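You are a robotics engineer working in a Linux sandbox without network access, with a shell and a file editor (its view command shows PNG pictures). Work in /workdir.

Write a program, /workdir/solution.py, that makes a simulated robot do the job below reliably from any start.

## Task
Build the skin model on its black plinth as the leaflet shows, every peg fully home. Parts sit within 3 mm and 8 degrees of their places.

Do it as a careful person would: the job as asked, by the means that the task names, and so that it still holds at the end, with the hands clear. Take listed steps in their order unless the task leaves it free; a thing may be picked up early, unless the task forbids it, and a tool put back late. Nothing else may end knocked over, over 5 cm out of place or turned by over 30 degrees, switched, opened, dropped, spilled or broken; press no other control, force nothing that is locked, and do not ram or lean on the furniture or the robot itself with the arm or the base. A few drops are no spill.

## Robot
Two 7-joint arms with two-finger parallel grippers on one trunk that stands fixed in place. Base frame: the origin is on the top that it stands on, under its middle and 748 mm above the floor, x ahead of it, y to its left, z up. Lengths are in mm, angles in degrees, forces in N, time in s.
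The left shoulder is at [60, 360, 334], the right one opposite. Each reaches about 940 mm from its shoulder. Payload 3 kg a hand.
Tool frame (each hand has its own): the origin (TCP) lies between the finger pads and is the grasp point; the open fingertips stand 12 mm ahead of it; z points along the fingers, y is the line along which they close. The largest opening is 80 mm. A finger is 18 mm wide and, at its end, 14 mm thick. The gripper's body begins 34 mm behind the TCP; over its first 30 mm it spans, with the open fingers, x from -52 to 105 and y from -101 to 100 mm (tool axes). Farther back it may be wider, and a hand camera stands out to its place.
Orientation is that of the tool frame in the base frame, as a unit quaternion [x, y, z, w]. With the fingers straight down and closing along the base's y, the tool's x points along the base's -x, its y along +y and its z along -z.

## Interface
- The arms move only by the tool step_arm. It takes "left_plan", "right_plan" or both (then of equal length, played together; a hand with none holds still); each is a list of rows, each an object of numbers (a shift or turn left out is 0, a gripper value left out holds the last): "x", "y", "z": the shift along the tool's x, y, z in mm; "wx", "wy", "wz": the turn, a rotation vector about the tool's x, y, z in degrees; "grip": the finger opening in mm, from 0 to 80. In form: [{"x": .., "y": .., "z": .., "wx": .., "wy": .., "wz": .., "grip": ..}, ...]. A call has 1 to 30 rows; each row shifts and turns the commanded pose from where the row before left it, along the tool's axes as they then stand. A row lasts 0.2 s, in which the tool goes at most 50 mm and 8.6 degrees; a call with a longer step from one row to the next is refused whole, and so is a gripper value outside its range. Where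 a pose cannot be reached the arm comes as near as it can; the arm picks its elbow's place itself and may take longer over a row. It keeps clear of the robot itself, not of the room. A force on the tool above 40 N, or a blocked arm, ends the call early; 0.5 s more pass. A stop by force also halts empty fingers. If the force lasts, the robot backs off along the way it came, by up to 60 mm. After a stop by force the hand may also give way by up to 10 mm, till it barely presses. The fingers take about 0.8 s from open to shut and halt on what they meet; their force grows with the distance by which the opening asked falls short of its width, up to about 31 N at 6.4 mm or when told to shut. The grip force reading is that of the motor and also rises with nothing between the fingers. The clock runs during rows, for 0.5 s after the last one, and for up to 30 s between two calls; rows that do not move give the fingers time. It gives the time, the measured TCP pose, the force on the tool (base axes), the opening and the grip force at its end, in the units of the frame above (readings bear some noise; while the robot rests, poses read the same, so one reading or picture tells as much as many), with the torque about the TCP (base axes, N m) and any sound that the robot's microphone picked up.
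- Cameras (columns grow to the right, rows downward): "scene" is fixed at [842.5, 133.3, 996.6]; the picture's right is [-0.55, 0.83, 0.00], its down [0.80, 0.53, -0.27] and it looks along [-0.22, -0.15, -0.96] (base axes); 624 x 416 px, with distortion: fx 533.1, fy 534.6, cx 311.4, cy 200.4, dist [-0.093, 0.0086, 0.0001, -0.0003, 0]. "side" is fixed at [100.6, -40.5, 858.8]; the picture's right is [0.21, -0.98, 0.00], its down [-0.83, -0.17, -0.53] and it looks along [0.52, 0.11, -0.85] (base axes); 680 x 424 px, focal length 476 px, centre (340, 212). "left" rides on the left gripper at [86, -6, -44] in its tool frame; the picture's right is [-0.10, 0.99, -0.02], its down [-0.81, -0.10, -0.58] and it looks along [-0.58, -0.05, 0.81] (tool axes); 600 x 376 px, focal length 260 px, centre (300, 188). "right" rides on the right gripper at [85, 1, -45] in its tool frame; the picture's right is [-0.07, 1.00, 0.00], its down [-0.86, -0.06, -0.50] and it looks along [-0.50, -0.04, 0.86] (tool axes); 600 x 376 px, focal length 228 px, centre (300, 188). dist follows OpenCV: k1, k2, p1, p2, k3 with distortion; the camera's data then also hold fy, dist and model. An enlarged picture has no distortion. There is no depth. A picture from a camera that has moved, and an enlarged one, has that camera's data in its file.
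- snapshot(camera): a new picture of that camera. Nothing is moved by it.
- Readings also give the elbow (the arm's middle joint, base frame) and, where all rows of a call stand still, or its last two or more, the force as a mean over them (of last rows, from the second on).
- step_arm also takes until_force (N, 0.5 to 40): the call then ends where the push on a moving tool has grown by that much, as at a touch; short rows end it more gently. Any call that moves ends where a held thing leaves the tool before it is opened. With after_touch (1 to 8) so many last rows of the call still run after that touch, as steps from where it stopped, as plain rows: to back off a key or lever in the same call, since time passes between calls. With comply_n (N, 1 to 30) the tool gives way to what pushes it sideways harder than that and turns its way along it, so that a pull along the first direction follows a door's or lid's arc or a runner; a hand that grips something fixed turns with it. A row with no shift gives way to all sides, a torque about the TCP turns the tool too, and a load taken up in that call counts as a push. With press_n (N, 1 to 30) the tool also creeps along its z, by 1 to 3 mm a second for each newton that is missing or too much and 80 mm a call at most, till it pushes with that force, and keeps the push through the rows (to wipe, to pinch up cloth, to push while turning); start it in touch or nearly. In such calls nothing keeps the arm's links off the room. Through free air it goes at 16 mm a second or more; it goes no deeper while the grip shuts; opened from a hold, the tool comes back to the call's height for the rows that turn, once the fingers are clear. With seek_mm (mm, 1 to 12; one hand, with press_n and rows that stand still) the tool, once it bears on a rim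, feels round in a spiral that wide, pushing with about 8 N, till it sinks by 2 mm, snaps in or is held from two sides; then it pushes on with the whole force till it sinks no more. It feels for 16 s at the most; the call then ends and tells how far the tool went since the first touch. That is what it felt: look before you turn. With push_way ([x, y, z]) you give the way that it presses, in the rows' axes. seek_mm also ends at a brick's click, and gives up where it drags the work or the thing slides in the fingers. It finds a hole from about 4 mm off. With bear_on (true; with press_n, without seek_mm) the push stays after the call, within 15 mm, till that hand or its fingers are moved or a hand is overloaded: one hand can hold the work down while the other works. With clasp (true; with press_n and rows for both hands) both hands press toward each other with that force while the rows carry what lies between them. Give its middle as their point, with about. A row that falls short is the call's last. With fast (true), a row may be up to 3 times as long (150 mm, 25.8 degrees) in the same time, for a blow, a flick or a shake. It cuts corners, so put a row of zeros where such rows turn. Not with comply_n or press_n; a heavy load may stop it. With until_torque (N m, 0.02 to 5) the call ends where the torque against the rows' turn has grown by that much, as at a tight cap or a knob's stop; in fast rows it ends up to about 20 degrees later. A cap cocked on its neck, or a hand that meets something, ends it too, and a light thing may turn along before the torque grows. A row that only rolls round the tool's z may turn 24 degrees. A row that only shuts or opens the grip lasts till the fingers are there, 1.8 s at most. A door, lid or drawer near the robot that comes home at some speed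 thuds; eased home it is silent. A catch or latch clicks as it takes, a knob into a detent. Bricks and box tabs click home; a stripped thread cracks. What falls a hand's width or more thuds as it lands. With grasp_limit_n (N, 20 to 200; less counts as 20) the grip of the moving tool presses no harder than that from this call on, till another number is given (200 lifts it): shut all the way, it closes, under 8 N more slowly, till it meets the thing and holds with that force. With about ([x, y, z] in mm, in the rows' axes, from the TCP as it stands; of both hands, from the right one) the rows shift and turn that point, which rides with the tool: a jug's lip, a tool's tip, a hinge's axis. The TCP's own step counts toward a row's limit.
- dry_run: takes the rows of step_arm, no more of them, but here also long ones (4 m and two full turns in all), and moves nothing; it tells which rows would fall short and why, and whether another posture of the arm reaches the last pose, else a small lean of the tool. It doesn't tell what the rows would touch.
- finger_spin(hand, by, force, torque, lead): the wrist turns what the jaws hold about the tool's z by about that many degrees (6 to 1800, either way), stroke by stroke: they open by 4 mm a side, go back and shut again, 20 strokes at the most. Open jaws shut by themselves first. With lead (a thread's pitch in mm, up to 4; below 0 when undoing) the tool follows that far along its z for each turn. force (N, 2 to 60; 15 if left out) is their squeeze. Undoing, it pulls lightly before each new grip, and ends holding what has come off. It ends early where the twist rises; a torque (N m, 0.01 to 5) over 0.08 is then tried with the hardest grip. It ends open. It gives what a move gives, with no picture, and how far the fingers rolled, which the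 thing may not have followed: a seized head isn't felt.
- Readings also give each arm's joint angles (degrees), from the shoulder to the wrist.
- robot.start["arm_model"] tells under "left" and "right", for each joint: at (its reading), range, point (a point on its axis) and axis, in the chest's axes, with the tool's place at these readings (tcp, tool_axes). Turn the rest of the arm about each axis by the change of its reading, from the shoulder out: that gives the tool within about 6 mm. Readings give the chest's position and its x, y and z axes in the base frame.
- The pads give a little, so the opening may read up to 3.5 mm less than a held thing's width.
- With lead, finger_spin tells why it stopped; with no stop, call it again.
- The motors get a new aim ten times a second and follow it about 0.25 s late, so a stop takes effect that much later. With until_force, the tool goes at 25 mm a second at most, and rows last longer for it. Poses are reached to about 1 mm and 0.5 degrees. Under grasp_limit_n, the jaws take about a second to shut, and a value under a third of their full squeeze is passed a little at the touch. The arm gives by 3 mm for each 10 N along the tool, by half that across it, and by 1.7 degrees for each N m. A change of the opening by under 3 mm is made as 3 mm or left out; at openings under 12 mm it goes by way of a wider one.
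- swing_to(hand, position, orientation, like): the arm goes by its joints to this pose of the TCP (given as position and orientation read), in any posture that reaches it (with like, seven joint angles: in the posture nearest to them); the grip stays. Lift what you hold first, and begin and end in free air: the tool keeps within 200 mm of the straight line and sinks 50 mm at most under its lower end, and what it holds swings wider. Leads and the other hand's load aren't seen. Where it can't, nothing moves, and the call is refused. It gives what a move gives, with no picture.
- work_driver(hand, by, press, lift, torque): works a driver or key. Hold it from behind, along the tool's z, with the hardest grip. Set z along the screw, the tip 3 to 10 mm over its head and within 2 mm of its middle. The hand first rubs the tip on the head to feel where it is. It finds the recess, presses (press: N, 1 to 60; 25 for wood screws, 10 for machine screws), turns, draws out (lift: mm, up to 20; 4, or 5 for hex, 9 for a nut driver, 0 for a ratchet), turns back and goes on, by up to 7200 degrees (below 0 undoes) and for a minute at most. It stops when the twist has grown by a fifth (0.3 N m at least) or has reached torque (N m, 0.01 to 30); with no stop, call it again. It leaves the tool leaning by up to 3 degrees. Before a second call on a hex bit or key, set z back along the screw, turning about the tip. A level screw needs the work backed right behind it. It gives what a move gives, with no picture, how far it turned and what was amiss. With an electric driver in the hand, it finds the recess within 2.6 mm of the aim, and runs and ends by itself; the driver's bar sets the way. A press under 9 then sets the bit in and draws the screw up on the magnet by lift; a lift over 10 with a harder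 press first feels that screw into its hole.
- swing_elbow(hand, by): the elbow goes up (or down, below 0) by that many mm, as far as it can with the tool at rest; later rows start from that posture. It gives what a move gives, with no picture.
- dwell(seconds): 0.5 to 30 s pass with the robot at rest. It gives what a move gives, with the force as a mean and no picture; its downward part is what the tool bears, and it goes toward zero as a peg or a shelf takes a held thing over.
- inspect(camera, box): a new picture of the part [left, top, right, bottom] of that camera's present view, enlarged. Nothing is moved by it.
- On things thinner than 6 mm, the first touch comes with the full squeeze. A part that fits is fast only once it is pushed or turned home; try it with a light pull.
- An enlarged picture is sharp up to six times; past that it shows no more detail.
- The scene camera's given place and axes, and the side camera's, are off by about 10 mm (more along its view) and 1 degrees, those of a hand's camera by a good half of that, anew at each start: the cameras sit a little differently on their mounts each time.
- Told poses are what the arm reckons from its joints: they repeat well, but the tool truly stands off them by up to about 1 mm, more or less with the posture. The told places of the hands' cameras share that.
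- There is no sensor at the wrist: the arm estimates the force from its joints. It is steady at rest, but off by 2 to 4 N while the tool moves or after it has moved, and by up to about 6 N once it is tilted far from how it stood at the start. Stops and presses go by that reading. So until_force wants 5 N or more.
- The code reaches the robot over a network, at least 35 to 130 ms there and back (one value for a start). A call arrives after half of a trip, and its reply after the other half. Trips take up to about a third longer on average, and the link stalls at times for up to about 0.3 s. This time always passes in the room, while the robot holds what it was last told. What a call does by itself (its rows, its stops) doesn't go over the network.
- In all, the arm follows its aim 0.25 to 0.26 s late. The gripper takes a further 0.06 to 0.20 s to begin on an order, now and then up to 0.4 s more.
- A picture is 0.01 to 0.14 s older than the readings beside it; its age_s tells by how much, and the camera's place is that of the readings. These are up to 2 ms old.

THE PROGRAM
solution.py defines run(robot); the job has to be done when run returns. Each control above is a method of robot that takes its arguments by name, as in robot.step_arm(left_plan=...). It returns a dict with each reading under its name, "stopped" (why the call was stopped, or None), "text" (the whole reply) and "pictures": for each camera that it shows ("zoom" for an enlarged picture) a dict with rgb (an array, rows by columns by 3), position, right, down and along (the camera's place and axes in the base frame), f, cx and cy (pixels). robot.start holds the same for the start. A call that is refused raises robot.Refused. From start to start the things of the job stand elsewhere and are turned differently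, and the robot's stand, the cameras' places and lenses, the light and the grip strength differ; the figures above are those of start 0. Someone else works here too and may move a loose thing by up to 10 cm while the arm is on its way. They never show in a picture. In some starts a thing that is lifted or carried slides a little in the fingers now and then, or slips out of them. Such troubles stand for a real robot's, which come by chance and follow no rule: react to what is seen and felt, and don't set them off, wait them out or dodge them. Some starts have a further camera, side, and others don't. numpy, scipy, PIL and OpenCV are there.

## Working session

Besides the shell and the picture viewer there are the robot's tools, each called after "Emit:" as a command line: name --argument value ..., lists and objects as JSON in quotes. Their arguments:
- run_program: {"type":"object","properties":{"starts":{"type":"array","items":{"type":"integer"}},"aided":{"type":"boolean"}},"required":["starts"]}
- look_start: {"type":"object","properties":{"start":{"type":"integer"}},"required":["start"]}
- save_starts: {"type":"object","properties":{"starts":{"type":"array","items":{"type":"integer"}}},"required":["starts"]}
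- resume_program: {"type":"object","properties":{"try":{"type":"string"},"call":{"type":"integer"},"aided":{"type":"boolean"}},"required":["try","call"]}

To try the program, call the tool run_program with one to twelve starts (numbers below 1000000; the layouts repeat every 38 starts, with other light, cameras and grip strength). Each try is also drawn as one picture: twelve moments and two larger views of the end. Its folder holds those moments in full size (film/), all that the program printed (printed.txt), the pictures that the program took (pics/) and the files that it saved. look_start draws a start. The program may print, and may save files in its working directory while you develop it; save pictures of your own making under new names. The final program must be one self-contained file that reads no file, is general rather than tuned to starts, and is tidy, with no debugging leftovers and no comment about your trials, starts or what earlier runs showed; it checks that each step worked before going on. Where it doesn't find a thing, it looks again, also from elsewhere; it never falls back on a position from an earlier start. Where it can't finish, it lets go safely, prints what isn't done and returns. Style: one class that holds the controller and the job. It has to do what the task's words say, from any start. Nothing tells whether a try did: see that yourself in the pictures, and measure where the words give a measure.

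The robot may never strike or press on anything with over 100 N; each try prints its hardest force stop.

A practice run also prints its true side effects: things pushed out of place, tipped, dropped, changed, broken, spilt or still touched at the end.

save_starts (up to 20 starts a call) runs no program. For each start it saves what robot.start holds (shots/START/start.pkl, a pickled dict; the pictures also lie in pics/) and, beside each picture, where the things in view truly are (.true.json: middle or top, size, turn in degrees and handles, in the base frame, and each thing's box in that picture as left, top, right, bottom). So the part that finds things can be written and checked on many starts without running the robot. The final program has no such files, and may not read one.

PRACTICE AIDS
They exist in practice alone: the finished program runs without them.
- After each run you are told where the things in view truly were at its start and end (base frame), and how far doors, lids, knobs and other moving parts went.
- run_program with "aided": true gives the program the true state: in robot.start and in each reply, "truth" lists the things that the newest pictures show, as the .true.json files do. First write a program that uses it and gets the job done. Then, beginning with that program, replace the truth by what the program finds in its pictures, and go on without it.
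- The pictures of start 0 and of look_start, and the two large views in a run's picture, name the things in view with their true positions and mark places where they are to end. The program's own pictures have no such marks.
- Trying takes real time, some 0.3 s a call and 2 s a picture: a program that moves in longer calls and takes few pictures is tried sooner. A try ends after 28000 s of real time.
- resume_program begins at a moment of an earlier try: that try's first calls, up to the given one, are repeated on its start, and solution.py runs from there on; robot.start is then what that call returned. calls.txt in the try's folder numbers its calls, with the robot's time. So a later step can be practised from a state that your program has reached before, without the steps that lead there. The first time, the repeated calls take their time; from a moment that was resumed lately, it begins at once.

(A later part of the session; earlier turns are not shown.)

```bash
cd /workdir && cat src/80_job.py
```

```text
    # ------------------------------------------------------------ the steps of the job

    def look_round(self, hand, scatter):
        """Takes pictures of the table from all round, each from up to `scatter` mm beside a set place."""
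        views = []
        for place, yaw, pitch in SURVEY:
            tools = [frame((place + shift * (1, 1, 0.5)) * (1, SIDE[hand], 1))
                     @ fingers_down(yaw * SIDE[hand] + shift[2] / 2, pitch) @ frame(-self.mounts[hand][:3, 3])
                     for shift in self.rng.uniform(-scatter, scatter, (12, 3))]
            for tool, joints, margin in zip(tools, *postures(self.arms[hand], list(map(self.overhead, tools)))):
                if margin > 5 and self.elbow_room(hand, joints, self.things()) > 15:
                    self.swing(hand, tool, joints)
                    views.append(self.look(hand))
                    break
        self.park(hand)
        return views

    def survey(self):
        """Looks over the whole table, each time from other places, and locates every part."""
        first = 'leaflet' not in self.poses
        if first:
            self.poses, self.mount_error = {}, {hand: np.eye(4) for hand in HANDS}
        views = [view for hand in HANDS for view in self.look_round(hand, 20 if first else 45)]
        if first:
            self.find_board(views)
            self.find_leaflet(views)
        else:
            self.follow_board(views)
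        self.map_table(views)
        self.forget_moved_parts(views)
        self.find_parts(views)
        self.bare |= self.table & (skyline(self.things('table', 'board'), 22) > self.table_height())
        if first:
            self.calibrate(views, [name for name in self.poses if name in SHAPES], (1.5, 1))
            self.first_survey = Record(views=views, poses=dict(self.poses))

    def forget_moved_parts(self, views):
        """Forgets the parts that don't show where they were, unless a part that is built on them does."""
        gone = {name for name in PARTS if name in self.poses and not self.is_still_there(views, name)}
        for name in reversed(PARTS):
            if name not in gone and self.is_built(name):
                gone.discard(PARTS[name].host)
        for name in gone:
            del self.poses[name]

    def find_parts(self, views):
        """Seeks each part that isn't known.  One shows better once those that hide it are known, or in another tint."""
        doubtful = [name for name in SEARCH_ORDER if name not in self.poses]
        for tint in TINTS:
            for view in views if doubtful else ():
                develop(view, self.white[view.hand] * tint)
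            doubtful = [name for name in doubtful if self.detect(views, name) < 0.55]

    def is_still_there(self, views, name):
        """Whether the views show a part where it is thought to be; a loose part's pose is refined."""
        pose, built = self.poses[name], self.is_built(name)
        self.fit(views, {name: (2, 2)}, (3, 2, 1))
        shift = np.linalg.norm(self.middle(name) - apply(pose, self.shapes[name].middle))
        credibility = self.credibility(views, name)
        if built:
            self.poses[name] = pose
            return credibility > 0.25 and shift < 4.5
        return credibility > 0.6 and shift < 3 and not self.has_slid(views, name)

    def check_surroundings(self, hand):
        """Makes sure that no loose part near the hand has been moved."""
        views = [self.look(hand)]
        for name in set(self.unbuilt()) & set(self.poses):
            near = np.linalg.norm(self.middle(name)[:2] - self.tool(hand)[:2, 3]) < 130 + self.shapes[name].radius
            seen = self.evidence(views, name)
            if near and seen.count > 60 and seen.edges < 0.35 and seen.colour < 0.15:
                raise Setback(f'the {PARTS[name].title} is no longer where it was')

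    def bounds(self, name, margin):
        shape = self.shapes[name]
        return apply(self.poses[name], box(*zip(shape.low - margin, shape.high + margin)))

    def locate_closely(self, hand, name, views):
        """Adds a close picture to the views and refines from them where a loose part lies."""
        views.append(self.look(hand, self.bounds(name, 10)))
        self.fit(views, {name: ((3, 3, 0.7, 1.5, 1.5, 3), frame(self.middle(name)))}, (4, 3, 2, 1))
        if self.credibility(views[-1:], name, 0.65) < 0.35 or self.has_slid(views[-1:], name):
            del self.poses[name]
            raise Setback(f'the {PARTS[name].title} is no longer where it was')

    def check_at_fingers(self, hand, name):
        """Makes sure that a part still lies where the fingers are about to meet it."""
        seen = self.evidence([self.look(hand, self.bounds(name, 10))], name)
        if seen.count > 15 and seen.edges + seen.colour / 4 < 0.42:
            raise Setback(f'the {PARTS[name].title} does not lie at the fingers')

    def pick(self, plan):
        name, hand, views = plan.name, plan.pick.hand, []
        self.poses[name], grip = plan.pose, inverse(plan.pose) @ plan.pick.tool
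        self.park(OTHER[hand])
        self.swing(hand, plan.pick.tool, plan.pick.joints)
        self.locate_closely(hand, name, views)
        self.check_surroundings(hand)
        self.set_grip(hand, plan.pick.opening)
        hover = height_range(self.thing(name))[1] - self.table_height() + 20
        self.lower(hand, self.overhead(self.poses[name] @ grip, hover))
        self.locate_closely(hand, name, views)
        tool = self.poses[name] @ grip
        self.settle(hand, self.overhead(tool, hover - 10))
        last_steps = between(raised(tool, 4), raised(tool, -7 * plan.way.shallow), 1.5)
        if not self.move(hand, raised(tool, 4), *last_steps, until_force=7):
            if self.tool(hand)[2, 3] > tool[2, 3] + 3:
                raise Setback(f'the fingers met something beside the {PARTS[name].title}')
            self.move(hand, raised(self.tool(hand), 1))
        self.check_at_fingers(hand, name)
        self.grasp(hand, name, plan.way, self.poses[name])

    def grasp(self, hand, name, way, origin):
        """Shuts the fingers on a part; `origin` is where it is to be put if the step is given up."""
        self.set_grip(hand, 0)
        if not max(way.width - way.slack - 4.5, 2) < self.gap(hand) < way.width + 3:
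            self.set_grip(hand, way.width + 12)
            raise Setback(f'the fingers did not close on the {PARTS[name].title}')
        self.load = Record(name=name, hand=hand, pose=inverse(self.tool(hand)) @ self.poses[name], origin=origin)

    def hand_over(self, plan):
        """Passes the load to the other hand."""
        name, giver, taker, way = plan.name, plan.pick.hand, plan.place.hand, plan.handover.way
        stand, back = plan.handover.stands[taker], frame((0, 0, -HANDOVER_ROOM))
        self.carry(plan.handover.stands[giver].tool)
        self.set_grip(taker, way.width + 24)
        self.swing(taker, stand.tool @ back, stand.joints)
        self.lower(taker, stand.tool @ back)
        self.measure(name, plan.seat, self.bounds(name, 10))
        tool = self.poses[name] @ way.grip
        try:
            self.go(taker, tool @ back, tool, until_force=8)
            self.grasp(taker, name, way, self.poses[plan.seat.host] @ plan.seat.pose)
        finally:
            free = OTHER[self.load.hand] if self.load else taker
            self.set_grip(free, 80)
            self.go(free, self.tool(free) @ back, pace=10)
        self.park(giver)

    def watch(self, seat, unlike):
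        """Brings the free hand to where it sees the load meet its seat, across the view that a hand
        has now; tells whether there is such a place."""
        name, hand, eye = self.load.name, OTHER[self.load.hand], self.camera_at(unlike, self.tool(unlike)).pose[:3, 3]
        vantages = self.vantages(hand, self.joint_bounds(name, seat), (name, seat.host), eye)
        for tool, joints in itertools.islice(vantages, 4):
            try:
                self.swing(hand, tool, joints)
                self.lower(hand, tool)
                return True
            except Setback:
                if not self.load:
                    raise
        return False

    def joint_bounds(self, name, seat):
        """Corners of the space in which a part meets its seat."""
        shape, goal = self.shapes[name], self.poses[seat.host] @ seat.pose
        top = (inverse(goal) @ self.poses[name])[2, 3] + min(shape.high[2], 60)
        return apply(goal, box(*zip(shape.low[:2] - 15, shape.high[:2] + 15), (-12, max(top, seat.entry + 20))))

    def measure(self, name, seat, points, earlier=()):
        """Measures with both cameras, and any earlier views, how a part, held or not, stands to its host."""
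        views = [*earlier, *(self.look(hand, points) for hand in HANDS)]
        steady = [other for other in ('plinth', 'holders', *LAYERS) if other != name and self.is_built(other)]
        loose = {'follicle': ((0.3, 0.3, 0.3, 2, 2, 0.01), self.poses['follicle'])} if seat.host == 'follicle' else {}
        self.fit(views, loose, (3, 2), steady, shake=1.2)
        axes = self.tool(self.load.hand) if self.load else self.poses[name]
        spread = (4, 0.6, 4, 0.7, 7, 0.7) if self.load else (1, 1, 2, 2, 2, 1)
        expected, options = self.poses[name], []
        for slide in (0, 7, 14, 21) if self.load else (0,):     # a load may have slid down in the fingers
            self.poses[name] = raised(expected, -slide)
            for span in (12, 5) if self.load else (5,):
                self.snap(views, name, spread, axes, span)
            options.append((self.credibility(views, name, 0.65) - slide / 200, self.poses[name]))
            if options[-1][0] > 0.7:
                break
        self.poses[name] = max(options, key=lambda option: option[0])[1]
        self.fit(views, dict(loose, **{name: (spread, axes)}), (2, 1.2, 0.8), steady, shake=0.6)
        if self.credibility(views, name, 0.65) < 0.35:
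            raise Setback(f'the {PARTS[name].title} does not show where it should be')
        if seat.host == PARTS[name].host:
            seen = self.evidence(views, seat.host)
            if seen.count > 60 and seen.edges < 0.27:
                raise Setback('the model is no longer where it was')
        if self.load:
            self.load.pose = inverse(axes) @ self.poses[name]

    def tool_over(self, seat, height, behind=0):
        """The tool's pose that has the load in line with its seat, this high over it."""
        goal = self.poses[seat.host] @ frame((0, behind, height)) @ seat.pose
        return goal @ inverse(self.load.pose)

    def tool_level(self, seat, height):
        """The tool's pose, straight over or under its present one, that has the load this high over its seat."""
        tool = self.tool(self.load.hand)
        return raised(tool, self.tool_over(seat, height)[2, 3] - tool[2, 3])

    def feel_for_seat(self, seat):
        """Lowers the load and, if it comes to bear on the seat's rim, feels round for the way in."""
        hand = self.load.hand
        if not self.move(hand, self.tool_over(seat, seat.entry - 5), pace=2, until_force=6):
            self.play(hand, [{'z': 0}] * 5, press_n=8, seek_mm=3, push_way=(-self.tool(hand)[2, :3]).tolist())

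    def insert(self, plan):
        """Carries the load to its seat and pushes it home."""
        name, hand, seat = plan.name, plan.place.hand, plan.seat
        self.carry(self.tool_over(seat, seat.entry + CARRY_ROOM[name] + 4, 36 * (name in LAYERS[1:])))
        if not self.watch(seat, unlike=hand):
            raise Setback('the free hand finds no view of the work')
        for again, force in enumerate((10, 16, 24)):
            self.measure(name, seat, self.joint_bounds(name, seat))
            self.go(hand, self.tool_over(seat, seat.entry + 12), self.tool_over(seat, seat.entry + 6), until_force=10)
            views = [self.look(OTHER[hand], self.joint_bounds(name, seat))] if again else []
            if again:
                self.watch(seat, unlike=OTHER[hand])
            self.measure(name, seat, self.joint_bounds(name, seat), views)
            self.settle(hand, self.tool_over(seat, seat.entry + 2.5))
            if again:
                self.feel_for_seat(seat)
            self.move(hand, self.tool_level(seat, -force), pace=2, until_force=force)
            self.measure(name, seat, np.vstack([self.joint_bounds(name, seat), self.bounds(name, 0)]))
            if self.is_seated(name, seat):
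                return
            self.go(hand, self.tool_level(seat, seat.entry + 14), pace=6)
        raise Setback(f'the {PARTS[name].title} does not go home')

    def set_down(self, tool):
        """Carries the load to over this pose of the tool and lowers it until it rests."""
        self.carry(raised(tool, CARRY_ROOM[self.load.name]))
        self.move(self.load.hand, raised(tool, -8), pace=2, until_force=7)

    def release(self, opening):
        hand, self.load = self.load.hand, None
        self.set_grip(hand, opening)

    def transfer(self, plan):
        """Takes a part to its seat, lets go and checks that it stays there."""
        name, hand, seat = plan.name, plan.place.hand, plan.seat
        self.failures += [plan.pick, plan.place]
        self.pick(plan)
        if plan.handover:
            self.hand_over(plan)
        if seat.entry:
            self.insert(plan)
        else:
            self.set_down(plan.place.tool)
        self.release(plan.place.opening)
        clear = self.overhead(self.tool(hand), height_range(self.thing(name))[1] - self.table_height() + 20)
        self.go(hand, clear, pace=10)
        if seat.entry:
            self.measure(name, seat, np.vstack([self.joint_bounds(name, seat), self.bounds(name, 0)]))
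            if not self.is_seated(name, seat, 2):
                raise Setback(f'the {PARTS[name].title} did not stay home')
            goal = self.poses[seat.host] @ seat.pose        # the pegs fix this more exactly than the pictures do
            self.poses[name] = frame(goal[:3, 3], self.poses[name][:3, :3]) if PARTS[name].round else goal
            self.park(OTHER[hand])
        else:
            self.locate_closely(hand, name, [])
        del self.failures[-2:]

    def push(self, plan):
        """Sets the shut fingers down behind a part and pushes it along."""
        name, hand, tool = plan.name, plan.start.hand, plan.start.tool
        self.failures.append(plan.start)
        self.park(OTHER[hand])
        self.swing(hand, tool, plan.start.joints)
        self.check_surroundings(hand)
        self.set_grip(hand, 0)
        self.lower(hand, raised(tool, 25))
        self.settle(hand, raised(tool, 22))
        self.check_at_fingers(hand, name)
        del self.poses[name]
        self.go(hand, raised(tool, 4), until_force=7)
        self.move(hand, raised(tool, -1.5), pace=1.5, until_force=7)
        start = raised(self.tool(hand), 1.3)
        self.move(hand, start)
        self.move(hand, frame((plan.end - tool)[:3, 3]) @ start, pace=4, until_force=8)
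        self.move(hand, frame(3 * unit((tool - plan.end)[:3, 3])) @ self.tool(hand))
        self.park(hand)

    def set_aside(self, name):
        """Takes a step toward getting a part out of the way, or into reach; tells whether there is one."""
        plan = next(filter(None, self.ways_out(name)), None)
        if plan and plan.seat:
            self.transfer(plan)
        elif plan:
            self.push(plan)
            self.survey()
        return bool(plan)

    def make_room(self):
        """Moves the parts that would hinder the rest of the job; tells whether none of them is left."""
        hemmed_in = set()
        for _ in PARTS:
            hindrance = next((name for name in self.rehearse(self.poses) if name not in hemmed_in), None)
            if not hindrance:
                return not hemmed_in
            if not self.set_aside(hindrance):
                hemmed_in.add(hindrance)
        return False

    def assemble(self):
        """Builds in order all that is left, making room as early as that can be done."""
        roomy = self.make_room()
        while self.unbuilt():
            name = self.unbuilt()[0]
            if name not in self.poses:
                raise Setback(f'the {PARTS[name].title} is not to be seen')
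            plan = self.plan(name, self.seat(name), self.poses, [])
            if not plan:
                self.failures.clear()
                raise Setback(f'there is no room to fit the {PARTS[name].title}')
            self.transfer(plan)
            roomy = roomy or self.make_room()

    def put_back(self):
        """Sets the load down where it came from or on another free place, else on whatever lies under it."""
        name, hand, origin = self.load.name, self.load.hand, self.load.origin
        with contextlib.suppress(Setback):
            self.park(OTHER[hand])
        spares = (self.poses['table'] @ seat.pose for seat in self.table_seats(name, origin))
        for spot in itertools.islice(itertools.chain([origin], spares), 12):
            if not self.load:
                return
            tool = spot @ inverse(self.load.pose)
            stands = self.stations([tool], self.gap(hand), self.without(name), [])
            if spot is origin or any(stand.hand == hand for stand in stands):
                with contextlib.suppress(Setback):
                    return self.set_down(tool)
        if self.load:
            self.move(hand, raised(self.tool(hand), self.table_height() - self.middle(name)[2]), until_force=7)

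    def let_go(self):
        """Puts back whatever is held and takes both hands away."""
        with contextlib.suppress(Setback):
            if self.load:
                self.put_back()
        self.load = None
        for hand in HANDS:
            if self.state[hand + '_finger_force'] > 3:
                self.set_grip(hand, self.gap(hand) + 12)
        for hand in HANDS[::-1]:
            with contextlib.suppress(Setback):      # one arm may have to wait for the other to leave
                self.park(hand)
        for hand in HANDS[::-1]:
            self.park(hand)

    def build(self):
        for _ in range(ROUNDS):
            try:
                self.let_go()
                self.survey()
                if set(PARTS) - set(self.poses):
                    self.survey()
                if not self.unbuilt():
                    print('The skin model is built.')
                    return
                self.assemble()
            except Setback as setback:
                print(f'Looking again, as {setback}.')
        with contextlib.suppress(Setback):
            self.let_go()
        print('Not fitted:', ', '.join(PARTS[name].title for name in self.unbuilt()) or 'nothing')


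def run(robot):
    SkinModelBuilder(robot).build()
```

```bash
cd /workdir && cat src/70_planning.py
```

```text
    # ------------------------------------------------------------ planning

    def crowding(self, tool, width, world, loose, spares):
        """Rates the room for the gripper, open and shut: a cost, the opening and the loose parts in its way."""
        world = {name: pose for name, pose in world.items()
                 if np.linalg.norm(apply(pose, self.shapes[name].middle) - tool[:3, 3])
                 < self.shapes[name].radius + 210}
        palm_room = {name: clearance([(PALM, tool)], [(self.shapes[name], pose)], 25) for name, pose in world.items()}
        options = []
        for spare in spares:
            option = Record(tool=tool, opening=min(width + spare, 80), cost=(16 - spare) / 12, in_way=set())
            sweep = [(0, option.opening), (0, width), (14, option.opening), (14, width)][:4 if tool[2, 2] > -0.9 else 2]
            fingers = [finger for lift, gap in sweep for finger in gripper(raised(tool, lift), gap)[1:]]
            for name, pose in world.items():
                finger_room = clearance(fingers, [(self.shapes[name], pose)], 8)
                if finger_room > 1.2 and palm_room[name] > 4:
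                    option.cost += 2.5 * (1 / finger_room - 1 / 8) * (name not in ('table', 'board'))
                    option.cost += 16 * (1 / palm_room[name] - 1 / 25)
                else:
                    option.cost += 10 if name in loose else np.inf
                    option.in_way.add(name)
            options.append(option)
            if option.cost < 0.7:
                break
        return min(options, key=lambda option: option.cost)

    def elbow_room(self, hand, joints, things):
        """How far an arm in this posture keeps from the things; 0 if it comes near the parked other arm."""
        beads = limb(self.arms[hand], joints)[WRIST]
        apart = clearance([(PALM, forward(self.arms[hand], joints)[0][0]), *beads], self.parked[OTHER[hand]], 50) >= 50
        return clearance(beads, things) * apart

    def stations(self, tools, width, world, loose, spares=(16, 8)):
        """Those of the tool poses that a hand can take up, each with its hand, posture and cost."""
        options = [self.crowding(tool, width, world, loose, spares) for tool in tools]
        options = [Record(**vars(option), index=i) for i, option in enumerate(options) if option.cost < np.inf]
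        things, stations = [(self.shapes[name], pose) for name, pose in world.items()], []
        for hand in HANDS if options else ():
            arm = self.arms[hand]
            joints, margins = postures(arm, [option.tool for option in options])
            highs, high_margins = reach(arm, [self.overhead(option.tool) for option in options], joints, 12)
            for option, posture, high, margin in zip(options, joints, highs, np.minimum(margins, high_margins)):
                room = margin > 6 and min(self.elbow_room(hand, posture, things), self.elbow_room(hand, high, []))
                if room > 7:
                    across = max(0, -SIDE[hand] * option.tool[1, 3])
                    failed = sum(past.hand == hand and max(separation(past.tool, option.tool)) < 28
                                 for past in self.failures)
                    cost = option.cost + max(0, 15 / margin - 0.6) + 30 / room - 1 + across / 300 + failed
                    stations.append(Record(**dict(vars(option), cost=cost), hand=hand, joints=posture, failed=failed))
        return stations

    def is_linked(self, station, tool):
        """Whether an arm gets from its station straight to this pose, turning either way round."""
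        ways = (between(station.tool, tool, 40, long_way) for long_way in (False, True))
        return any(all(margin > 3 for _, margin in follow(self.arms[station.hand], station.joints, way))
                   for way in ways)

    def exact_grips(self, name, pose):
        """Ways to take a part by one of its holds."""
        part, lying = PARTS[name], abs(pose[2, 2]) < 0.8
        if part.round and lying:
            pose = pose @ turn('z', np.degrees(np.arctan2(pose[2, 1], pose[2, 0])))
        twins = [pose @ twin for twin in part.twins]
        if name == 'oil':
            twins += [twin @ frame((0, 0, part.height * self.scale)) @ turn('x', 180) for twin in twins]
        for (roll, x, z, width), pitch in itertools.product(part.holds, PITCHES):
            grip = frame(np.multiply((x, 0, z), self.scale)) @ fingers_down(roll, pitch)
            level = [twin for twin in twins if abs((twin @ grip)[2, 1]) < (0.2 if part.round else 0.5)]
            level = [twin for twin in level if (twin @ grip)[2, 2] < -0.55]
            by_stud = z - 12 > part.height
            most = 1.5 if by_stud else 13 if lying else min(9, part.height - z + 7)
            for lift in [abs(pitch) / 10] if by_stud else (0, 3, 6, 9, 11, 13):
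                if level and lift <= most:
                    tools = [raised(twin @ grip, lift) for twin in level]
                    cost = abs(x) / 15 + abs(pitch) / 18 + lift / 5 + (width != part.holds[0][3]) + 3 * by_stud
                    yield Record(cost=cost, width=width * self.scale, slack=0, twins=level, tools=tools,
                                 grip=inverse(level[0]) @ tools[0], shallow=by_stud or lying and lift > 7)

    def rough_grips(self, name, pose):
        """Ways to take a part from above, however it is rolled, if only to lay it down elsewhere."""
        shape, size = self.shapes[name], self.shapes[name].size
        for share, sense, lift in itertools.product((0, -0.1, 0.1, -0.2, 0.2, -0.35, 0.35), (1, -1), (0, 3, 6)):
            along = sense * pose[:3, size.argmax()]
            across = unit(np.cross(along, (0, 0, 1)))
            tool = frame(apply(pose, shape.middle) + share * size.max() * along,
                         np.c_[along, across, np.cross(along, across)])
            section = (apply(pose, shape.skin) - tool[:3, 3]) @ tool[:3, :3]
            low, high = np.percentile(section[abs(section[:, 0]) < 9], (0, 100), axis=0)
            depth = min(high[2] - low[2] - 1.5, 20) - lift
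            if abs(along[2]) < 0.7 and depth > 2 + lift and abs(share) * size.max() < 60:
                tool = tool @ frame((0, (low[1] + high[1]) / 2, low[2] + depth - 12))
                yield Record(cost=3 + 6 * abs(share) + lift / 3, width=high[1] - low[1], slack=20, twins=[pose],
                             tools=[tool], grip=inverse(squared(pose, shape.middle, tool[:3, 2])) @ tool,
                             shallow=depth < 7 and not lift)

    def grips(self, name, pose, rough):
        """Ways to hold a part that lies at this pose, the plainest first.  Each has a cost, the width between the
        fingers and its `slack`, the tool's pose on the part, and the part's twin poses with the tool's for each."""
        ways = [*self.exact_grips(name, pose), *(self.rough_grips(name, pose) if rough else ())]
        ways = [way for way in ways if clearance([(PALM, way.tools[0])], [(self.shapes[name], pose)], 3) >= 3]
        return sorted(ways, key=lambda way: way.cost)

    def plan(self, name, seat, world, loose):
        """The best way to take a part from where it lies in this world to the seat, or None."""
        goals = [world[seat.host] @ seat.pose @ twin for twin in PARTS[name].twins]
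        others = {other: pose for other, pose in world.items() if other != name}
        arriving = [(self.shapes[name], raised(goals[0], height)) for height in (0, 15, 30)]
        on_seat = {other for other in loose
                   if other in others and clearance(arriving, [(self.shapes[other], others[other])]) < 2}
        best = Record(cost=np.inf)
        for way in self.grips(name, world[name], rough=not seat.entry and world[name][2, 2] < 0.98):
            if way.cost + 0.8 > best.cost or name in LAYERS and seat.entry and way.cost > 4.5:
                break
            picks = [pick for pick in self.stations(way.tools, way.width, others, loose)
                     if way.cost + pick.cost < best.cost and pick.failed < TRIES]
            if not picks:
                continue
            places = self.stations([goal @ way.grip for goal in goals], way.width, others, loose)
            pairs = [(way.cost + pick.cost + place.cost + abs(pick.joints - place.joints).max() / 250, pick, place)
                     for pick, place in itertools.product(picks, places) if pick.hand == place.hand]
            for cost, pick, place in sorted(pairs, key=lambda pair: pair[0])[:12]:
                if cost < best.cost and self.is_linked(pick, place.tool):
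                    best = Record(cost=cost, name=name, pick=pick, place=place, way=way, handover=None,
                                  pose=way.twins[pick.index], in_way=pick.in_way | place.in_way | on_seat,
                                  seat=Record(**dict(vars(seat), pose=seat.pose @ PARTS[name].twins[place.index])))
        return best if best.cost < np.inf else None

    def rehearse(self, world, last=None):
        """Goes through the rest of the job in thought; yields each part that would have to be moved first."""
        world, loose, name = dict(world), self.unbuilt(), ''
        while loose and name != last:
            name = loose.pop(0)
            seat = self.seat(name)
            if name in world:
                plan = self.plan(name, seat, world, loose)
                yield from sorted(plan.in_way) if plan else [name]
            world[name] = world[seat.host] @ seat.pose

    def table_seats(self, name, pose):
        """Free places on the table, well away from the plinth, for a part that lies as at this pose."""
        shape, board = self.shapes[name], self.poses['board']
        attitude = frame(rotation=squared(pose, shape.middle)[:3, :3]) @ frame(-shape.middle)
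        low, high = np.percentile(apply(attitude, shape.corners), (0, 100), axis=0)
        sole = box(*(np.arange(a - 10, b + 11, 4) for a, b in zip(low[:2], high[:2])), (0,))
        others, inland, seats = self.things(name, 'board', 'table'), self.inland(), []
        free = self.bare & (inland > 15)
        samples = self.rng.uniform((300, -570, 0), (700, 570, 360), (int(250 * shape.radius), 3))
        for x, y, yaw in samples[look_up(free & (inland > 70) & (self.open_ground(name) > 10), samples)]:
            place = frame((x, y, self.table_height() - low[2])) @ turn('z', yaw)
            cells = ((apply(place, sole) - GRID_ORIGIN) / CELL).T[1::-1]
            spots, edge = apply(inverse(board) @ place, sole)[:, :2], self.shapes['board'].high[:2]
            on_board = (abs(spots) < edge).all(1)
            level = on_board.all() == on_board.any()
            if level and spots[:, 1].min() > -edge[1] and ndimage.map_coordinates(free, cells, order=0).all():
                place = raised(place, -self.shapes['board'].low[2] * on_board[0]) @ attitude
                room = clearance([(shape, place)], others, 50)
                tall = clearance([(shape, place)], self.thing('plinth') + self.thing('leaflet'), 170)
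                if room > 15 and tall > 40:
                    distance, angle = separation(pose, place)
                    distance += separation(self.poses['plinth'], place)[0]
                    seats.append((distance + angle * (name in LAYERS) - 4 * room - 4 * tall + 600 * (tall < 95), place))
        taken = [], []
        for _, place in sorted(seats, key=lambda option: option[0]):
            same_side = taken[int(place[1, 3] > 0)]
            if len(same_side) < 16 and all(max(separation(place, other)) > 30 for other in same_side):
                same_side.append(place)
                yield Record(host='table', pose=inverse(self.poses['table']) @ place, entry=0)

    def spare_seats(self, name):
        """Places where a part can wait, the handiest first."""
        part, pose = PARTS[name], self.poses[name]
        yield from self.holder_seats(name)
        if not part.spares:
            yaw = np.degrees(np.arctan2(pose[1, 0], pose[0, 0]))
            yield from self.table_seats(name, frame(self.middle(name)) @ turn('z', yaw))
        if name not in LAYERS and abs(pose[2, 2]) < 0.7:
            yield from self.table_seats(name, pose)
        if name in LAYERS and name == self.unbuilt()[0]:
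            yield self.seat(name)

    def meeting(self, name, ends):
        """Where both hands can hold a layer at once: each one's tool pose and posture, or None.
        `ends` are the ways and stations by which it is picked up and set down."""
        things, y = self.things(name), self.middle(name)[1]
        grips = {station.hand: way.grip for way, station in ends}
        bodies = [(PALM, grip @ frame((0, 0, back))) for grip in grips.values() for back in (0, -HANDOVER_ROOM)]
        bodies.append((self.shapes[name], UPRIGHT))
        options = []
        for side, yaw, roll in itertools.product((200, 80), range(0, 360, 30), (45, -45, 90, -90)):
            place = frame((520, np.clip(y, -side, side), self.table_height() + 90)) @ turn('z', yaw) @ turn('x', roll)
            if all((place @ grip)[2, 2] < 0.05 for grip in grips.values()):
                while clearance([(shape, place @ pose) for shape, pose in bodies], things, 40) < 40:
                    place = raised(place, 15)
                stands, least = {}, 30
                for hand, grip in grips.items():
                    (joints,), (margin,) = postures(self.arms[hand], [place @ grip])
                    away = place @ grip @ frame((0, 0, -HANDOVER_ROOM))
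                    least = min(least, margin, *reach(self.arms[hand], [away, self.overhead(away)], [joints] * 2)[1])
                    stands[hand] = Record(tool=place @ grip, joints=joints, limb=limb(self.arms[hand], joints)[WRIST])
                left, right = (stands[hand].limb for hand in HANDS)
                if least > 10 and clearance(left, right, 50) >= 50 and clearance(left + right, things, 20) >= 20:
                    options.append((place[2, 3] / 10 - least, stands))
        options = (stands for _, stands in sorted(options, key=lambda option: option[0]))
        return next((stands for stands in options
                     if all(self.is_linked(end, stands[end.hand].tool) for _, end in ends)), None)

    def plan_handover(self, name, seat):
        """A way to set a fallen layer upright at the seat by passing it from hand to hand, or None."""
        others, loose = self.without(name), self.unbuilt()
        ends = []
        for pose, rough in (self.poses[name], True), (self.poses[seat.host] @ seat.pose, False):
            ways = [way for way in self.grips(name, pose, rough) if way.grip[0, 3] * np.sign(way.grip[0, 0]) > 25]
            ends.append([(way, stand) for way in ways for stand in self.stations(way.tools, way.width, others, loose)])
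        pairs = sorted(itertools.product(*ends), key=lambda pair: sum(way.cost + stand.cost for way, stand in pair))
        pairs = (((way, pick), (second, place)) for (way, pick), (second, place) in pairs
                 if pick.hand != place.hand and pick.failed < TRIES
                 and clearance(gripper(way.grip, way.width), gripper(second.grip, 80), 35) >= 35)
        for (way, pick), (second, place) in itertools.islice(pairs, 12):
            stands = self.meeting(name, [(way, pick), (second, place)])
            if stands:
                return Record(cost=way.cost + pick.cost + place.cost, name=name, pick=pick, place=place, way=way,
                              handover=Record(way=second, stands=stands), pose=self.poses[name],
                              in_way=pick.in_way | place.in_way, seat=seat)
        return None

    def plan_aside(self, name, avoid):
        """A way to move a part to where it hinders nothing, keeps off the bodies to avoid and can be
        taken when its turn comes, if only by way of a holder."""
        pose, loose, best = self.poses[name], self.unbuilt(), None
        fallen = name in LAYERS and pose[2, 2] < 0.7
        pick_costs = [way.cost + pick.cost for way in self.grips(name, pose, rough=pose[2, 2] < 0.98)
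                      for pick in self.stations(way.tools, way.width, self.without(name), loose)]
        for seat in self.spare_seats(name) if pick_costs else ():
            world = dict(self.poses, **{name: self.poses[seat.host] @ seat.pose})
            if clearance([(self.shapes[name], world[name])], avoid) < 12:
                continue
            plan = self.plan_handover(name, seat) if fallen else self.plan(name, seat, self.poses, loose)
            if plan and (not best or (len(plan.in_way), plan.cost + 2) < (len(best.in_way), best.cost)):
                holders = [] if seat.entry or best and best.seat.entry else self.holder_seats(name)
                by_holder = any(self.plan(name, holder, world, loose) for holder in holders)
                if by_holder or name not in self.rehearse(world, name):
                    best = plan
                    if plan.in_way <= plan.pick.in_way and plan.cost < max(plan.way.cost + 5, min(pick_costs) + 3):
                        break
        return best

    def shoves(self, name):
        """Ways to push a part over the table: a frame whose x is the line of the push, and the part's
        motion for each length of it.  Pushed off its middle, a part turns about its far end."""
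        shape, middle = self.shapes[name], self.middle(name)
        half = self.poses[name][:3, shape.size.argmax()] * (1, 1, 0) * shape.size.max() / 2
        heading, lengths = np.degrees(np.arctan2(half[1], half[0])), (12, 24, 36, 50, 70, 95, 125, 160, 200)
        for angle in range(0, 360, 30) if name == 'oil' else (0, 8, -8, 90, -90, 180, 172, -172):
            line = frame(middle) @ turn('z', heading + angle)
            yield line, {length: frame(length * line[:3, 0]) for length in lengths if length < 3.5 * shape.radius}
        for angle, end, share in itertools.product((90, -90), (half, -half), (0.4, 0.7, 0.9)):
            line, lever = frame(middle + share * end) @ turn('z', heading + angle), (1 + share) * end
            spin = np.r_[0, 0, 0, np.cross(lever, line[:3, 0])] / (lever @ lever + 1)
            yield line, {length: nudged(UPRIGHT, length * spin, middle - end)
                         for length in lengths if length ** 2 < 0.4 * lever @ lever}

    def pushers(self, name, line):
        """Stations, best first, at which the shut fingers stand just behind a part on the line of a push."""
        (bottom, top), tools, costs = height_range(self.thing(name)), [], []
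        skin = apply(inverse(line) @ self.poses[name], self.shapes[name].skin)
        for share, side in itertools.product(np.linspace(0, 1, 5 if top > bottom + 9 else 1), (0, 5, -5)):
            tip = bottom + 1.8 + share * min(top - bottom - 5, 22) - line[2, 3]
            along, _, up = skin[(abs(skin[:, 1] - side) < 6) & (skin[:, 2] > tip)].T
            if not len(up) or up[along < along.min() + 2].max() < tip + (3.5 if share else 1.5):
                continue
            for yaw, pitch in itertools.product(range(0, 360, 45), (0, 25, -25)):
                tips = line @ frame((along.min() - 25, side, tip + abs(pitch) / 9))
                tool = tips @ fingers_down(yaw, pitch) @ frame((0, 0, -12))
                for _ in range(3):
                    tool = frame(line[:3, 0] * (clearance(gripper(tool, 0)[1:], self.thing(name)) - 2.2)) @ tool
                tools.append(tool)
                costs.append(3 * share + abs(side) / (2 if yaw % 180 else 10) + yaw % 90 / 20 + abs(pitch) / 25)
        stands = self.stations(tools, 0, self.poses, [], spares=[0])
        for stand in stands:
            stand.cost += costs[stand.index]
        return sorted(stands, key=lambda stand: stand.cost)

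    def can_slide(self, name):
        """Whether a part lies so that a push would not tip it."""
        return self.poses[name][2, 2] < 0.7 or not PARTS[name].spares

    def useful_shoves(self, name, loose, toll):
        """Lines along which a part can be pushed to where it can be taken, or at least has more room, each with
        its best few lengths.  The loose parts may lie in or close to its way, each at a toll."""
        shape, pose, others, inland = self.shapes[name], self.poses[name], self.without(name), self.inland()
        room, grips = self.open_ground(name), [way for way in self.rough_grips(name, pose) if way.cost < 4.3]
        level = skyline(self.thing('board'), 0) < height_range(self.thing(name))[0] + 4
        cramped = (np.minimum(room, inland) < 60) | ~level
        prospect = np.minimum(room, 80) / 3 - ndimage.distance_transform_edt(cramped) * CELL / 4

        def ease(motion):
            takers = [self.stations([motion @ way.tools[0]], way.width, others, [], spares=[16])
                      for way in grips[::2] + grips[1:2]]
            return 25 * np.sqrt(sum(map(bool, takers))) + look_up(prospect, apply(motion, self.middle(name)))

        def nears(motion, things, within):
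            before, after = (clearance([(shape, step @ raised(pose, 3))], things, within) for step in (UPRIGHT, motion))
            return after < before - 1

        at_rest = ease(UPRIGHT)
        for line, motions in self.shoves(name):
            shoves, sweep, in_way, most = [], [], set(), np.inf
            for length, motion in motions.items():
                sweep = [*sweep, (shape, motion @ pose)]
                in_way = in_way | {other for other in loose if nears(motion, self.thing(other), 22)}
                ahead = apply(motion, np.array([self.middle(part) for part in (name, *in_way)])) + 40 * line[:3, 0]
                if length > most or nears(motion, self.things(name, *loose), 2) or look_up(inland, ahead).min() < 20:
                    break
                if not look_up(self.bare, apply(motion @ pose, shape.skin)).all():
                    most = min(most, length + 25)
                gain = ease(motion) - at_rest - length / 8 - toll * len(in_way)
                if gain > 1:
                    shoves.append(Record(gain=gain, length=length, sweep=sweep, in_way=in_way))
            if shoves:
                yield line, sorted(shoves, key=lambda shove: -shove.gain)[:3]

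    def plan_push(self, name, loose=(), toll=0):
        """The best of these pushes that a hand can give, or None."""
        options = self.useful_shoves(name, loose, toll) if self.can_slide(name) else []
        best = Record(merit=-np.inf)
        for line, shoves in sorted(options, key=lambda option: -option[1][0].gain):
            starts = self.pushers(name, line)[:25] if shoves[0].gain - 12 > best.merit else []
            for start, shove in itertools.product(starts, shoves):
                merit = shove.gain - 5 * start.cost
                path = between(start.tool, frame(line[:3, 0] * (shove.length + 3)) @ start.tool, 10)
                stands = self.stations(path, 0, self.without(name), [], spares=[0]) if merit > best.merit else []
                if sum(stand.hand == start.hand for stand in stands) == len(path):
                    best = Record(**vars(shove), merit=merit, name=name, seat=None, start=start, end=path[-1])
        return best if best.merit > -np.inf else None

    def first_step(self, plan, waiting=(), avoid=()):
        """The plan itself, or a step toward moving a part that lies in its way and isn't waiting for it; or None."""
        if not plan or not plan.in_way:
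            return plan
        if plan.in_way & set(waiting):
            return None
        ends = (plan.pick, plan.place) if plan.seat else ()
        sweep = [body for end in ends for body in gripper(end.tool, end.opening)] or plan.sweep
        return self.plan_room(min(plan.in_way), [plan.name, *waiting], [*avoid, *sweep])

    def plan_room(self, name, waiting, avoid):
        """A step toward moving a part out of the way of those that are waiting, or None."""
        return self.first_step(self.plan_aside(name, avoid), waiting, avoid) or self.plan_push(name)

    def ways_out(self, name):
        """Steps toward getting a part out of the way or into reach, the gentlest first; None for each that fails."""
        loose = [other for other in self.rng.permutation(self.unbuilt()).tolist() if other in self.without(name)]
        lying = list(filter(self.can_slide, loose))
        yield self.first_step(self.plan_aside(name, []))
        yield self.first_step(self.plan_push(name, lying, toll=15))
        surroundings = [(scaled(KNUCKLE, 1.8), frame(self.middle(name)))]
        for other in loose:
            if clearance(surroundings, self.thing(other)) < 0:
                yield self.plan_room(other, [name], surroundings)
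        yield self.plan_push(name)
        yield self.plan_push(name, [other for other in lying if other not in LAYERS])       # light parts go along

    def vantages(self, hand, points, names, eye):
        """Poses and postures, best first, from which a free hand sees how the named things meet
        at these points, and from another side than the given eye."""
        arm, worker = self.arms[hand], self.body(OTHER[hand])
        target, size = points.mean(0), np.ptp(points, axis=0) / 2 + 1
        x, y, _ = eye - target

        def is_free(posture):
            own = gripper(forward(arm, posture)[0][0], 80) + limb(arm, posture)[FOREARM]
            return clearance(own, worker, 55) >= 55 and clearance(own, self.things(), 30) >= 30

        tools, merits = [], []
        viewpoints = itertools.product(range(0, 360, 15), (20, 32, 46), (300, 380), (0, -15, -30))
        for bearing, elevation, distance, pitch in viewpoints:
            ray = (turn('z', bearing) @ turn('y', -elevation))[:3, 0]
            tools.append(frame(target + distance * ray) @ fingers_down(bearing + 180, pitch)
                         @ frame(-self.mounts[hand][:3, 3]))
            framed = project(self.camera_at(hand, tools[-1]), points)[2].mean()
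            crosswise = abs(np.sin(np.radians(bearing) - np.arctan2(y, x)))
            merits.append(1.5 * crosswise + framed - elevation / 200 - distance / 1000)
        joints, margins = postures(arm, tools)
        merits, options = np.array(merits) + np.minimum(margins, 25) / 100, []
        for i in np.argsort(-merits):
            if margins[i] > 8 and len(options) < 30 and is_free(joints[i]):
                camera, shares = self.camera_at(hand, tools[i]), []
                for name in names:
                    camera.screens = []
                    edges = visible_edges(camera, self.shapes[name], self.poses[name], [])[0]
                    edges = edges[(abs(edges - target) < size).all(1)]
                    camera.screens = gripper(tools[i], 80) + worker
                    shares.append(in_sight(camera, edges, self.things(name)).sum() / (len(edges) + 1))
                options.append((merits[i] + min(shares) + np.mean(shares), i))
        for _, i in sorted(options, reverse=True):
            high, margin = reach(arm, [self.overhead(tools[i])], [joints[i]])
            path = np.vstack([np.linspace(self.joints(hand), high[0], 10), np.linspace(high[0], joints[i], 4)])
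            if margin[0] > 4 and all(map(is_free, path)):
                yield tools[i], joints[i]
```

```bash
cd /workdir && cat src/10_geometry.py | head -80; cat src/35_parts.py src/40_class.py
```

```text
"""Builds the skin model on its plinth, in the order that the leaflet gives.

The hand cameras are calibrated on the board.  Every part is found by its colour and outline and
located by fitting its shape to the edges in several pictures.  One hand sets each part while the
other watches.  Lengths are in mm, angles in degrees, poses are 4 x 4 matrices in the base frame.
"""
import contextlib
import itertools
from types import SimpleNamespace as Record

import cv2
import numpy as np
from numpy.linalg import inv as inverse
from scipy import ndimage
from scipy.spatial import ConvexHull
from scipy.spatial.transform import Rotation


# ---------------------------------------------------------------- poses

def frame(position=(0, 0, 0), rotation=np.eye(3)):
    pose = np.eye(4)
    pose[:3, :3], pose[:3, 3] = rotation, position
    return pose


def turn(axis, degrees):
    axis = np.eye(3)['xyz'.index(axis)] if isinstance(axis, str) else axis
    return frame(rotation=cv2.Rodrigues(axis * np.radians(degrees))[0])


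def apply(pose, points):
    return np.asarray(points, float) @ pose[:3, :3].T + pose[:3, 3]


def raised(pose, height):
    return frame((0, 0, height)) @ pose


def unit(vectors):
    return vectors / np.maximum(np.linalg.norm(vectors, axis=-1, keepdims=True), 1e-9)


def rotation_between(a, b):
    """The rotation vector (base axes, radians) that turns pose a into pose b."""
    return Rotation.from_matrix(b[..., :3, :3] @ np.swapaxes(a[..., :3, :3], -1, -2)).as_rotvec()


def separation(a, b):
    """Distance and angle between two poses."""
    return np.linalg.norm(a[:3, 3] - b[:3, 3]), np.degrees(np.linalg.norm(rotation_between(a, b)))


def nudged(pose, step, pivot):
    """The pose shifted by step[:3] and turned about the pivot by the rotation vector step[3:]."""
    rotation = cv2.Rodrigues(np.array(step[3:], float))[0]
    return frame(pivot + step[:3] - rotation @ pivot, rotation) @ pose


def squared(pose, middle, up=(0, 0, 1)):
    """The pose turned about the point `middle` of its own until one of its axes lies along `up`."""
    local = up @ pose[:3, :3]
    axis = np.eye(3)[abs(local).argmax()] * np.sign(local)
    return pose @ frame(middle, Rotation.align_vectors([local], [axis])[0].as_matrix()) @ frame(-middle)


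def fingers_down(yaw, pitch=0):
    return turn('z', yaw) @ turn('y', 180 + pitch)


def between(a, b, pace, long_way=False):
    """Poses after a, up to b, at most `pace` mm and 7 degrees apart.  They turn about the vertical
    either way round, and lean over by the shortest way."""
    _, _, z, w = Rotation.from_rotvec(rotation_between(a, b)).as_quat()
    yaw = np.degrees(2 * np.arctan2(z, w))
    yaw -= np.copysign(360, yaw) * long_way
    shift, lean = b[:3, 3] - a[:3, 3], rotation_between(a, turn('z', -yaw) @ b)
    count = int(max(np.linalg.norm(shift) / pace, np.hypot(yaw, np.degrees(np.linalg.norm(lean))) / 7)) + 1
    return [frame(a[:3, 3] + shift * t, (turn('z', yaw * t) @ turn(lean, np.degrees(t)) @ a)[:3, :3])
            for t in np.arange(1, count + 1) / count]


# ---------------------------------------------------------------- what the leaflet shows

# Each part has a seat on its host, into which it sinks by `entry`.  `twins` are the turns that leave
# it the same, `flips` those that nearly do, `rests` the ways it can lie and `spares` the holders that
# take it.  A hold is the fingers' turn about the part, their place along and up it, and its width there.
UPRIGHT = np.eye(4)


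def layer(title, host, seat, height, width, hold, by_stud=()):
    places = (0, -18, 18, -36, 36, -50, 50) + (-70, 70) * (height < 20)
    return Record(title=title, host=host, seat=seat, entry=8, height=height, round=False, twins=[UPRIGHT],
                  flips=[UPRIGHT] + [turn(axis, 180) for axis in 'xyz'], rests=[UPRIGHT, turn('x', 90)], spares=[],
                  holds=[(roll, x, hold, width) for x in places for roll in (0, 180)] + list(by_stud))


def vessel(title, x):
    return Record(title=title, host='fat', seat=(x, -14, 16), entry=12, height=71, round=False,
                  twins=[UPRIGHT, turn('z', 180)], flips=[UPRIGHT, turn('x', 180)], spares=HOLDERS[3:5],
                  rests=[UPRIGHT, turn('x', 93), turn('y', 93)], holds=[(0, 0, 64, 7), (90, 0, 54, 27)])


def spindle(title, host, seat, entry, height, hold, width, spares, flips=()):
    return Record(title=title, host=host, seat=seat, entry=entry, height=height, round=True,
                  twins=[turn('z', angle) for angle in range(0, 360, 15)], flips=[UPRIGHT, *flips],
                  rests=[UPRIGHT, turn('x', 92)], spares=spares, holds=[(0, 0, hold, width)])


PARTS = {
    'fat': layer('fat layer', 'plinth', (0, 0, 18), 28, 58, 21),
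    'vein': vessel('vein loop', -45),
    'artery': vessel('artery loop', -95),
    'nerve': spindle('nerve ending', 'fat', (98, -14, 16), 12, 59, 45, 16.5, HOLDERS[:3]),
    'sweat': spindle('sweat gland', 'fat', (55, -14, 16), 12, 84, 72, 6, HOLDERS[:3]),
    'follicle': spindle('hair follicle', 'fat', (8, -14, 16), 12, 78, 68, 12, HOLDERS[:3], [turn('x', 180)]),
    'oil': spindle('oil gland', 'follicle', (0, 0, 48), 30, 14, 15, 25, [],
                   [turn(axis, angle) for axis in 'xy' for angle in (90, -90)]),
    'hair': spindle('hair shaft', 'follicle', (0, 0, 48), 30, 95, 72, 5, HOLDERS[5:],
                    [frame((0, 0, z)) @ turn('x', angle) for z in range(-30, 31, 10) for angle in (0, 180)]),
    'dermis': layer('dermis block', 'fat', (0, 15, 28), 60, 28, 58),
    'epidermis': layer('epidermis layer', 'dermis', (0, 0, 60), 16, 28, 16,
                       [(roll, -10, 29.5, 7.8) for roll in range(0, 360, 15)]),
    'horny': layer('horny layer', 'epidermis', (-40, 0, 16), 12, 28, 14.5),
}
LAYERS = ('fat', 'dermis', 'epidermis', 'horny')
SEARCH_ORDER = ('dermis', 'fat', 'epidermis', 'horny', 'vein', 'artery', 'sweat', 'follicle', 'oil', 'hair', 'nerve')


# ---------------------------------------------------------------- the job

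SWING_HEIGHT = 250      # over the table, for the lowest point of a hand that swings
CARRY_ROOM = {name: 20 if name in LAYERS else 14 for name in PARTS}     # kept between a load and all else
HANDOVER_ROOM = 70      # from which a hand reaches for what the other holds
PITCHES = (0, 12, -12, 25, -25, 45, -45, -52, -60, 62, 70, -75, 78, 90, -90)
SLIDING = (7, 7, 0.05, 0.01, 0.01, 2)   # the uncertainty (mm, degrees) of a thing that can only slide
ROUNDS = 25             # of looking over the table and building on
TRIES = 2               # with one and the same hold on a part
PARKING = {hand: frame((400, 540 * SIDE[hand], 330)) @ fingers_down(0) for hand in HANDS}
# The left camera's places when it surveys the table, with the hand's yaw and pitch; the right mirrors them.
SURVEY = [((430, 380, 320), 0, 18), ((570, 400, 300), 10, 40), ((520, 570, 330), -90, -5), ((710, 380, 320), -150, 8),
          ((720, 130, 320), -170, 10), ((540, 150, 340), -90, 25), ((360, 130, 350), 0, -20), ((520, 60, 320), 45, 5)]


class Setback(Exception):
    """A step did not go as planned."""


class SkinModelBuilder:
    def __init__(self, robot):
        self.robot = robot
        self.state = dict(robot.start)
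        self.rng = np.random.default_rng(0)
        chest = frame(self.state['chest position'], np.array(self.state['chest axes']).T)
        self.arms = {hand: read_arm(robot.start['arm_model'][hand], chest) for hand in HANDS}
        self.parked = {hand: gripper(PARKING[hand], 80) + limb(arm, postures(arm, [PARKING[hand]])[0])
                       for hand, arm in self.arms.items()}
        self.cameras, self.cast = {}, {}    # enlarged pictures have a colour cast of their own
        for hand in HANDS:
            plain = robot.snapshot(camera=hand)['pictures'][hand]
            self.cameras[hand] = read_camera(plain)
            (left, top), (right, bottom) = (self.cameras[hand].size * [[1], [7]] // 8).tolist()
            enlarged = robot.inspect(camera=hand, box=[left, top, right, bottom])['pictures']['zoom']
            self.cast[hand] = np.mean(enlarged['rgb'], (0, 1)) / np.mean(plain['rgb'][top:bottom, left:right], (0, 1))
        self.mounts = {hand: inverse(self.tool(hand)) @ self.cameras[hand].pose for hand in HANDS}
        self.mount_error = {hand: np.eye(4) for hand in HANDS}
        self.white = {hand: np.full(3, 140.0) for hand in HANDS}
        self.scale, self.shapes = 1.0, dict(SHAPES, leaflet=LEAFLET, table=TABLE)
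        self.poses = {}
        self.first_survey = Record(views=[], poses={})
        self.table = self.bare = None       # which grid cells lie on the table, and which hold nothing unknown
        self.failures = []                  # the hands' stations in steps that went wrong
        self.load = None                    # the part being held: its name, the hand and its pose in the tool

    def tool(self, hand):
        return frame(self.state[hand + '_position'], Rotation.from_quat(self.state[hand + '_orientation']).as_matrix())

    def gap(self, hand):
        return self.state[hand + '_finger_gap']

    def joints(self, hand):
        return np.array(self.state[hand + '_joint angles'], float)

    def body(self, hand):
        return gripper(self.tool(hand), self.gap(hand)) + limb(self.arms[hand], self.joints(hand))[FOREARM]

    def thing(self, name):
        return [(self.shapes[name], self.poses[name])]

    def things(self, *but):
        return [(self.shapes[name], pose) for name, pose in self.poses.items() if name not in but]

    def without(self, name):
        return {other: pose for other, pose in self.poses.items() if other != name}

    def middle(self, name):
        return apply(self.poses[name], self.shapes[name].middle)

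    def table_height(self):
        return self.poses['table'][2, 3]

    def inland(self):
        """For each grid cell, how far it lies from the table's edge."""
        top = ndimage.binary_fill_holes(ndimage.binary_closing(self.bare, iterations=7))
        return ndimage.distance_transform_edt(top) * CELL

    def open_ground(self, name):
        """For each grid cell, how much room the other things would leave round a part there."""
        heights = np.maximum(skyline(self.things(name), 0), skyline(self.thing('leaflet'), 60))
        return ndimage.distance_transform_edt(heights < self.table_height() + 10) * CELL

    def seat(self, name):
        part = PARTS[name]
        return Record(host=part.host, pose=frame(np.multiply(part.seat, self.scale)), entry=part.entry * self.scale)

    def holder_seats(self, name):
        return [Record(host='holders', pose=frame(np.multiply((x, y, 2), self.scale)), entry=(z - 2) * self.scale)
                for x, y, z in PARTS[name].spares[::-1]]

    def open_seats(self, name):
        return [seat for seat in [self.seat(name), *self.holder_seats(name)] if self.is_built(seat.host)]

    def is_seated(self, name, seat, slack=0):
        offset = inverse(self.poses[seat.host] @ seat.pose) @ self.poses[name]
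        corners = self.shapes[name].corners
        sole = apply(offset, corners[corners[:, 2] < 0.1])
        straight = PARTS[name].round or min(separation(twin, offset)[1] for twin in PARTS[name].twins) < 6
        home = sole[:, 2].max() < 1 + seat.entry / 10 + slack
        return straight and home and offset[2, 2] > 0.993 and np.hypot(*offset[:2, 3]) < 4.5

    def is_built(self, name):
        """Whether a part is home in the model; true as well for all that is no part."""
        if name not in PARTS:
            return True
        return name in self.poses and self.is_built(PARTS[name].host) and self.is_seated(name, self.seat(name))

    def unbuilt(self):
        return [name for name in PARTS if not self.is_built(name)]
```

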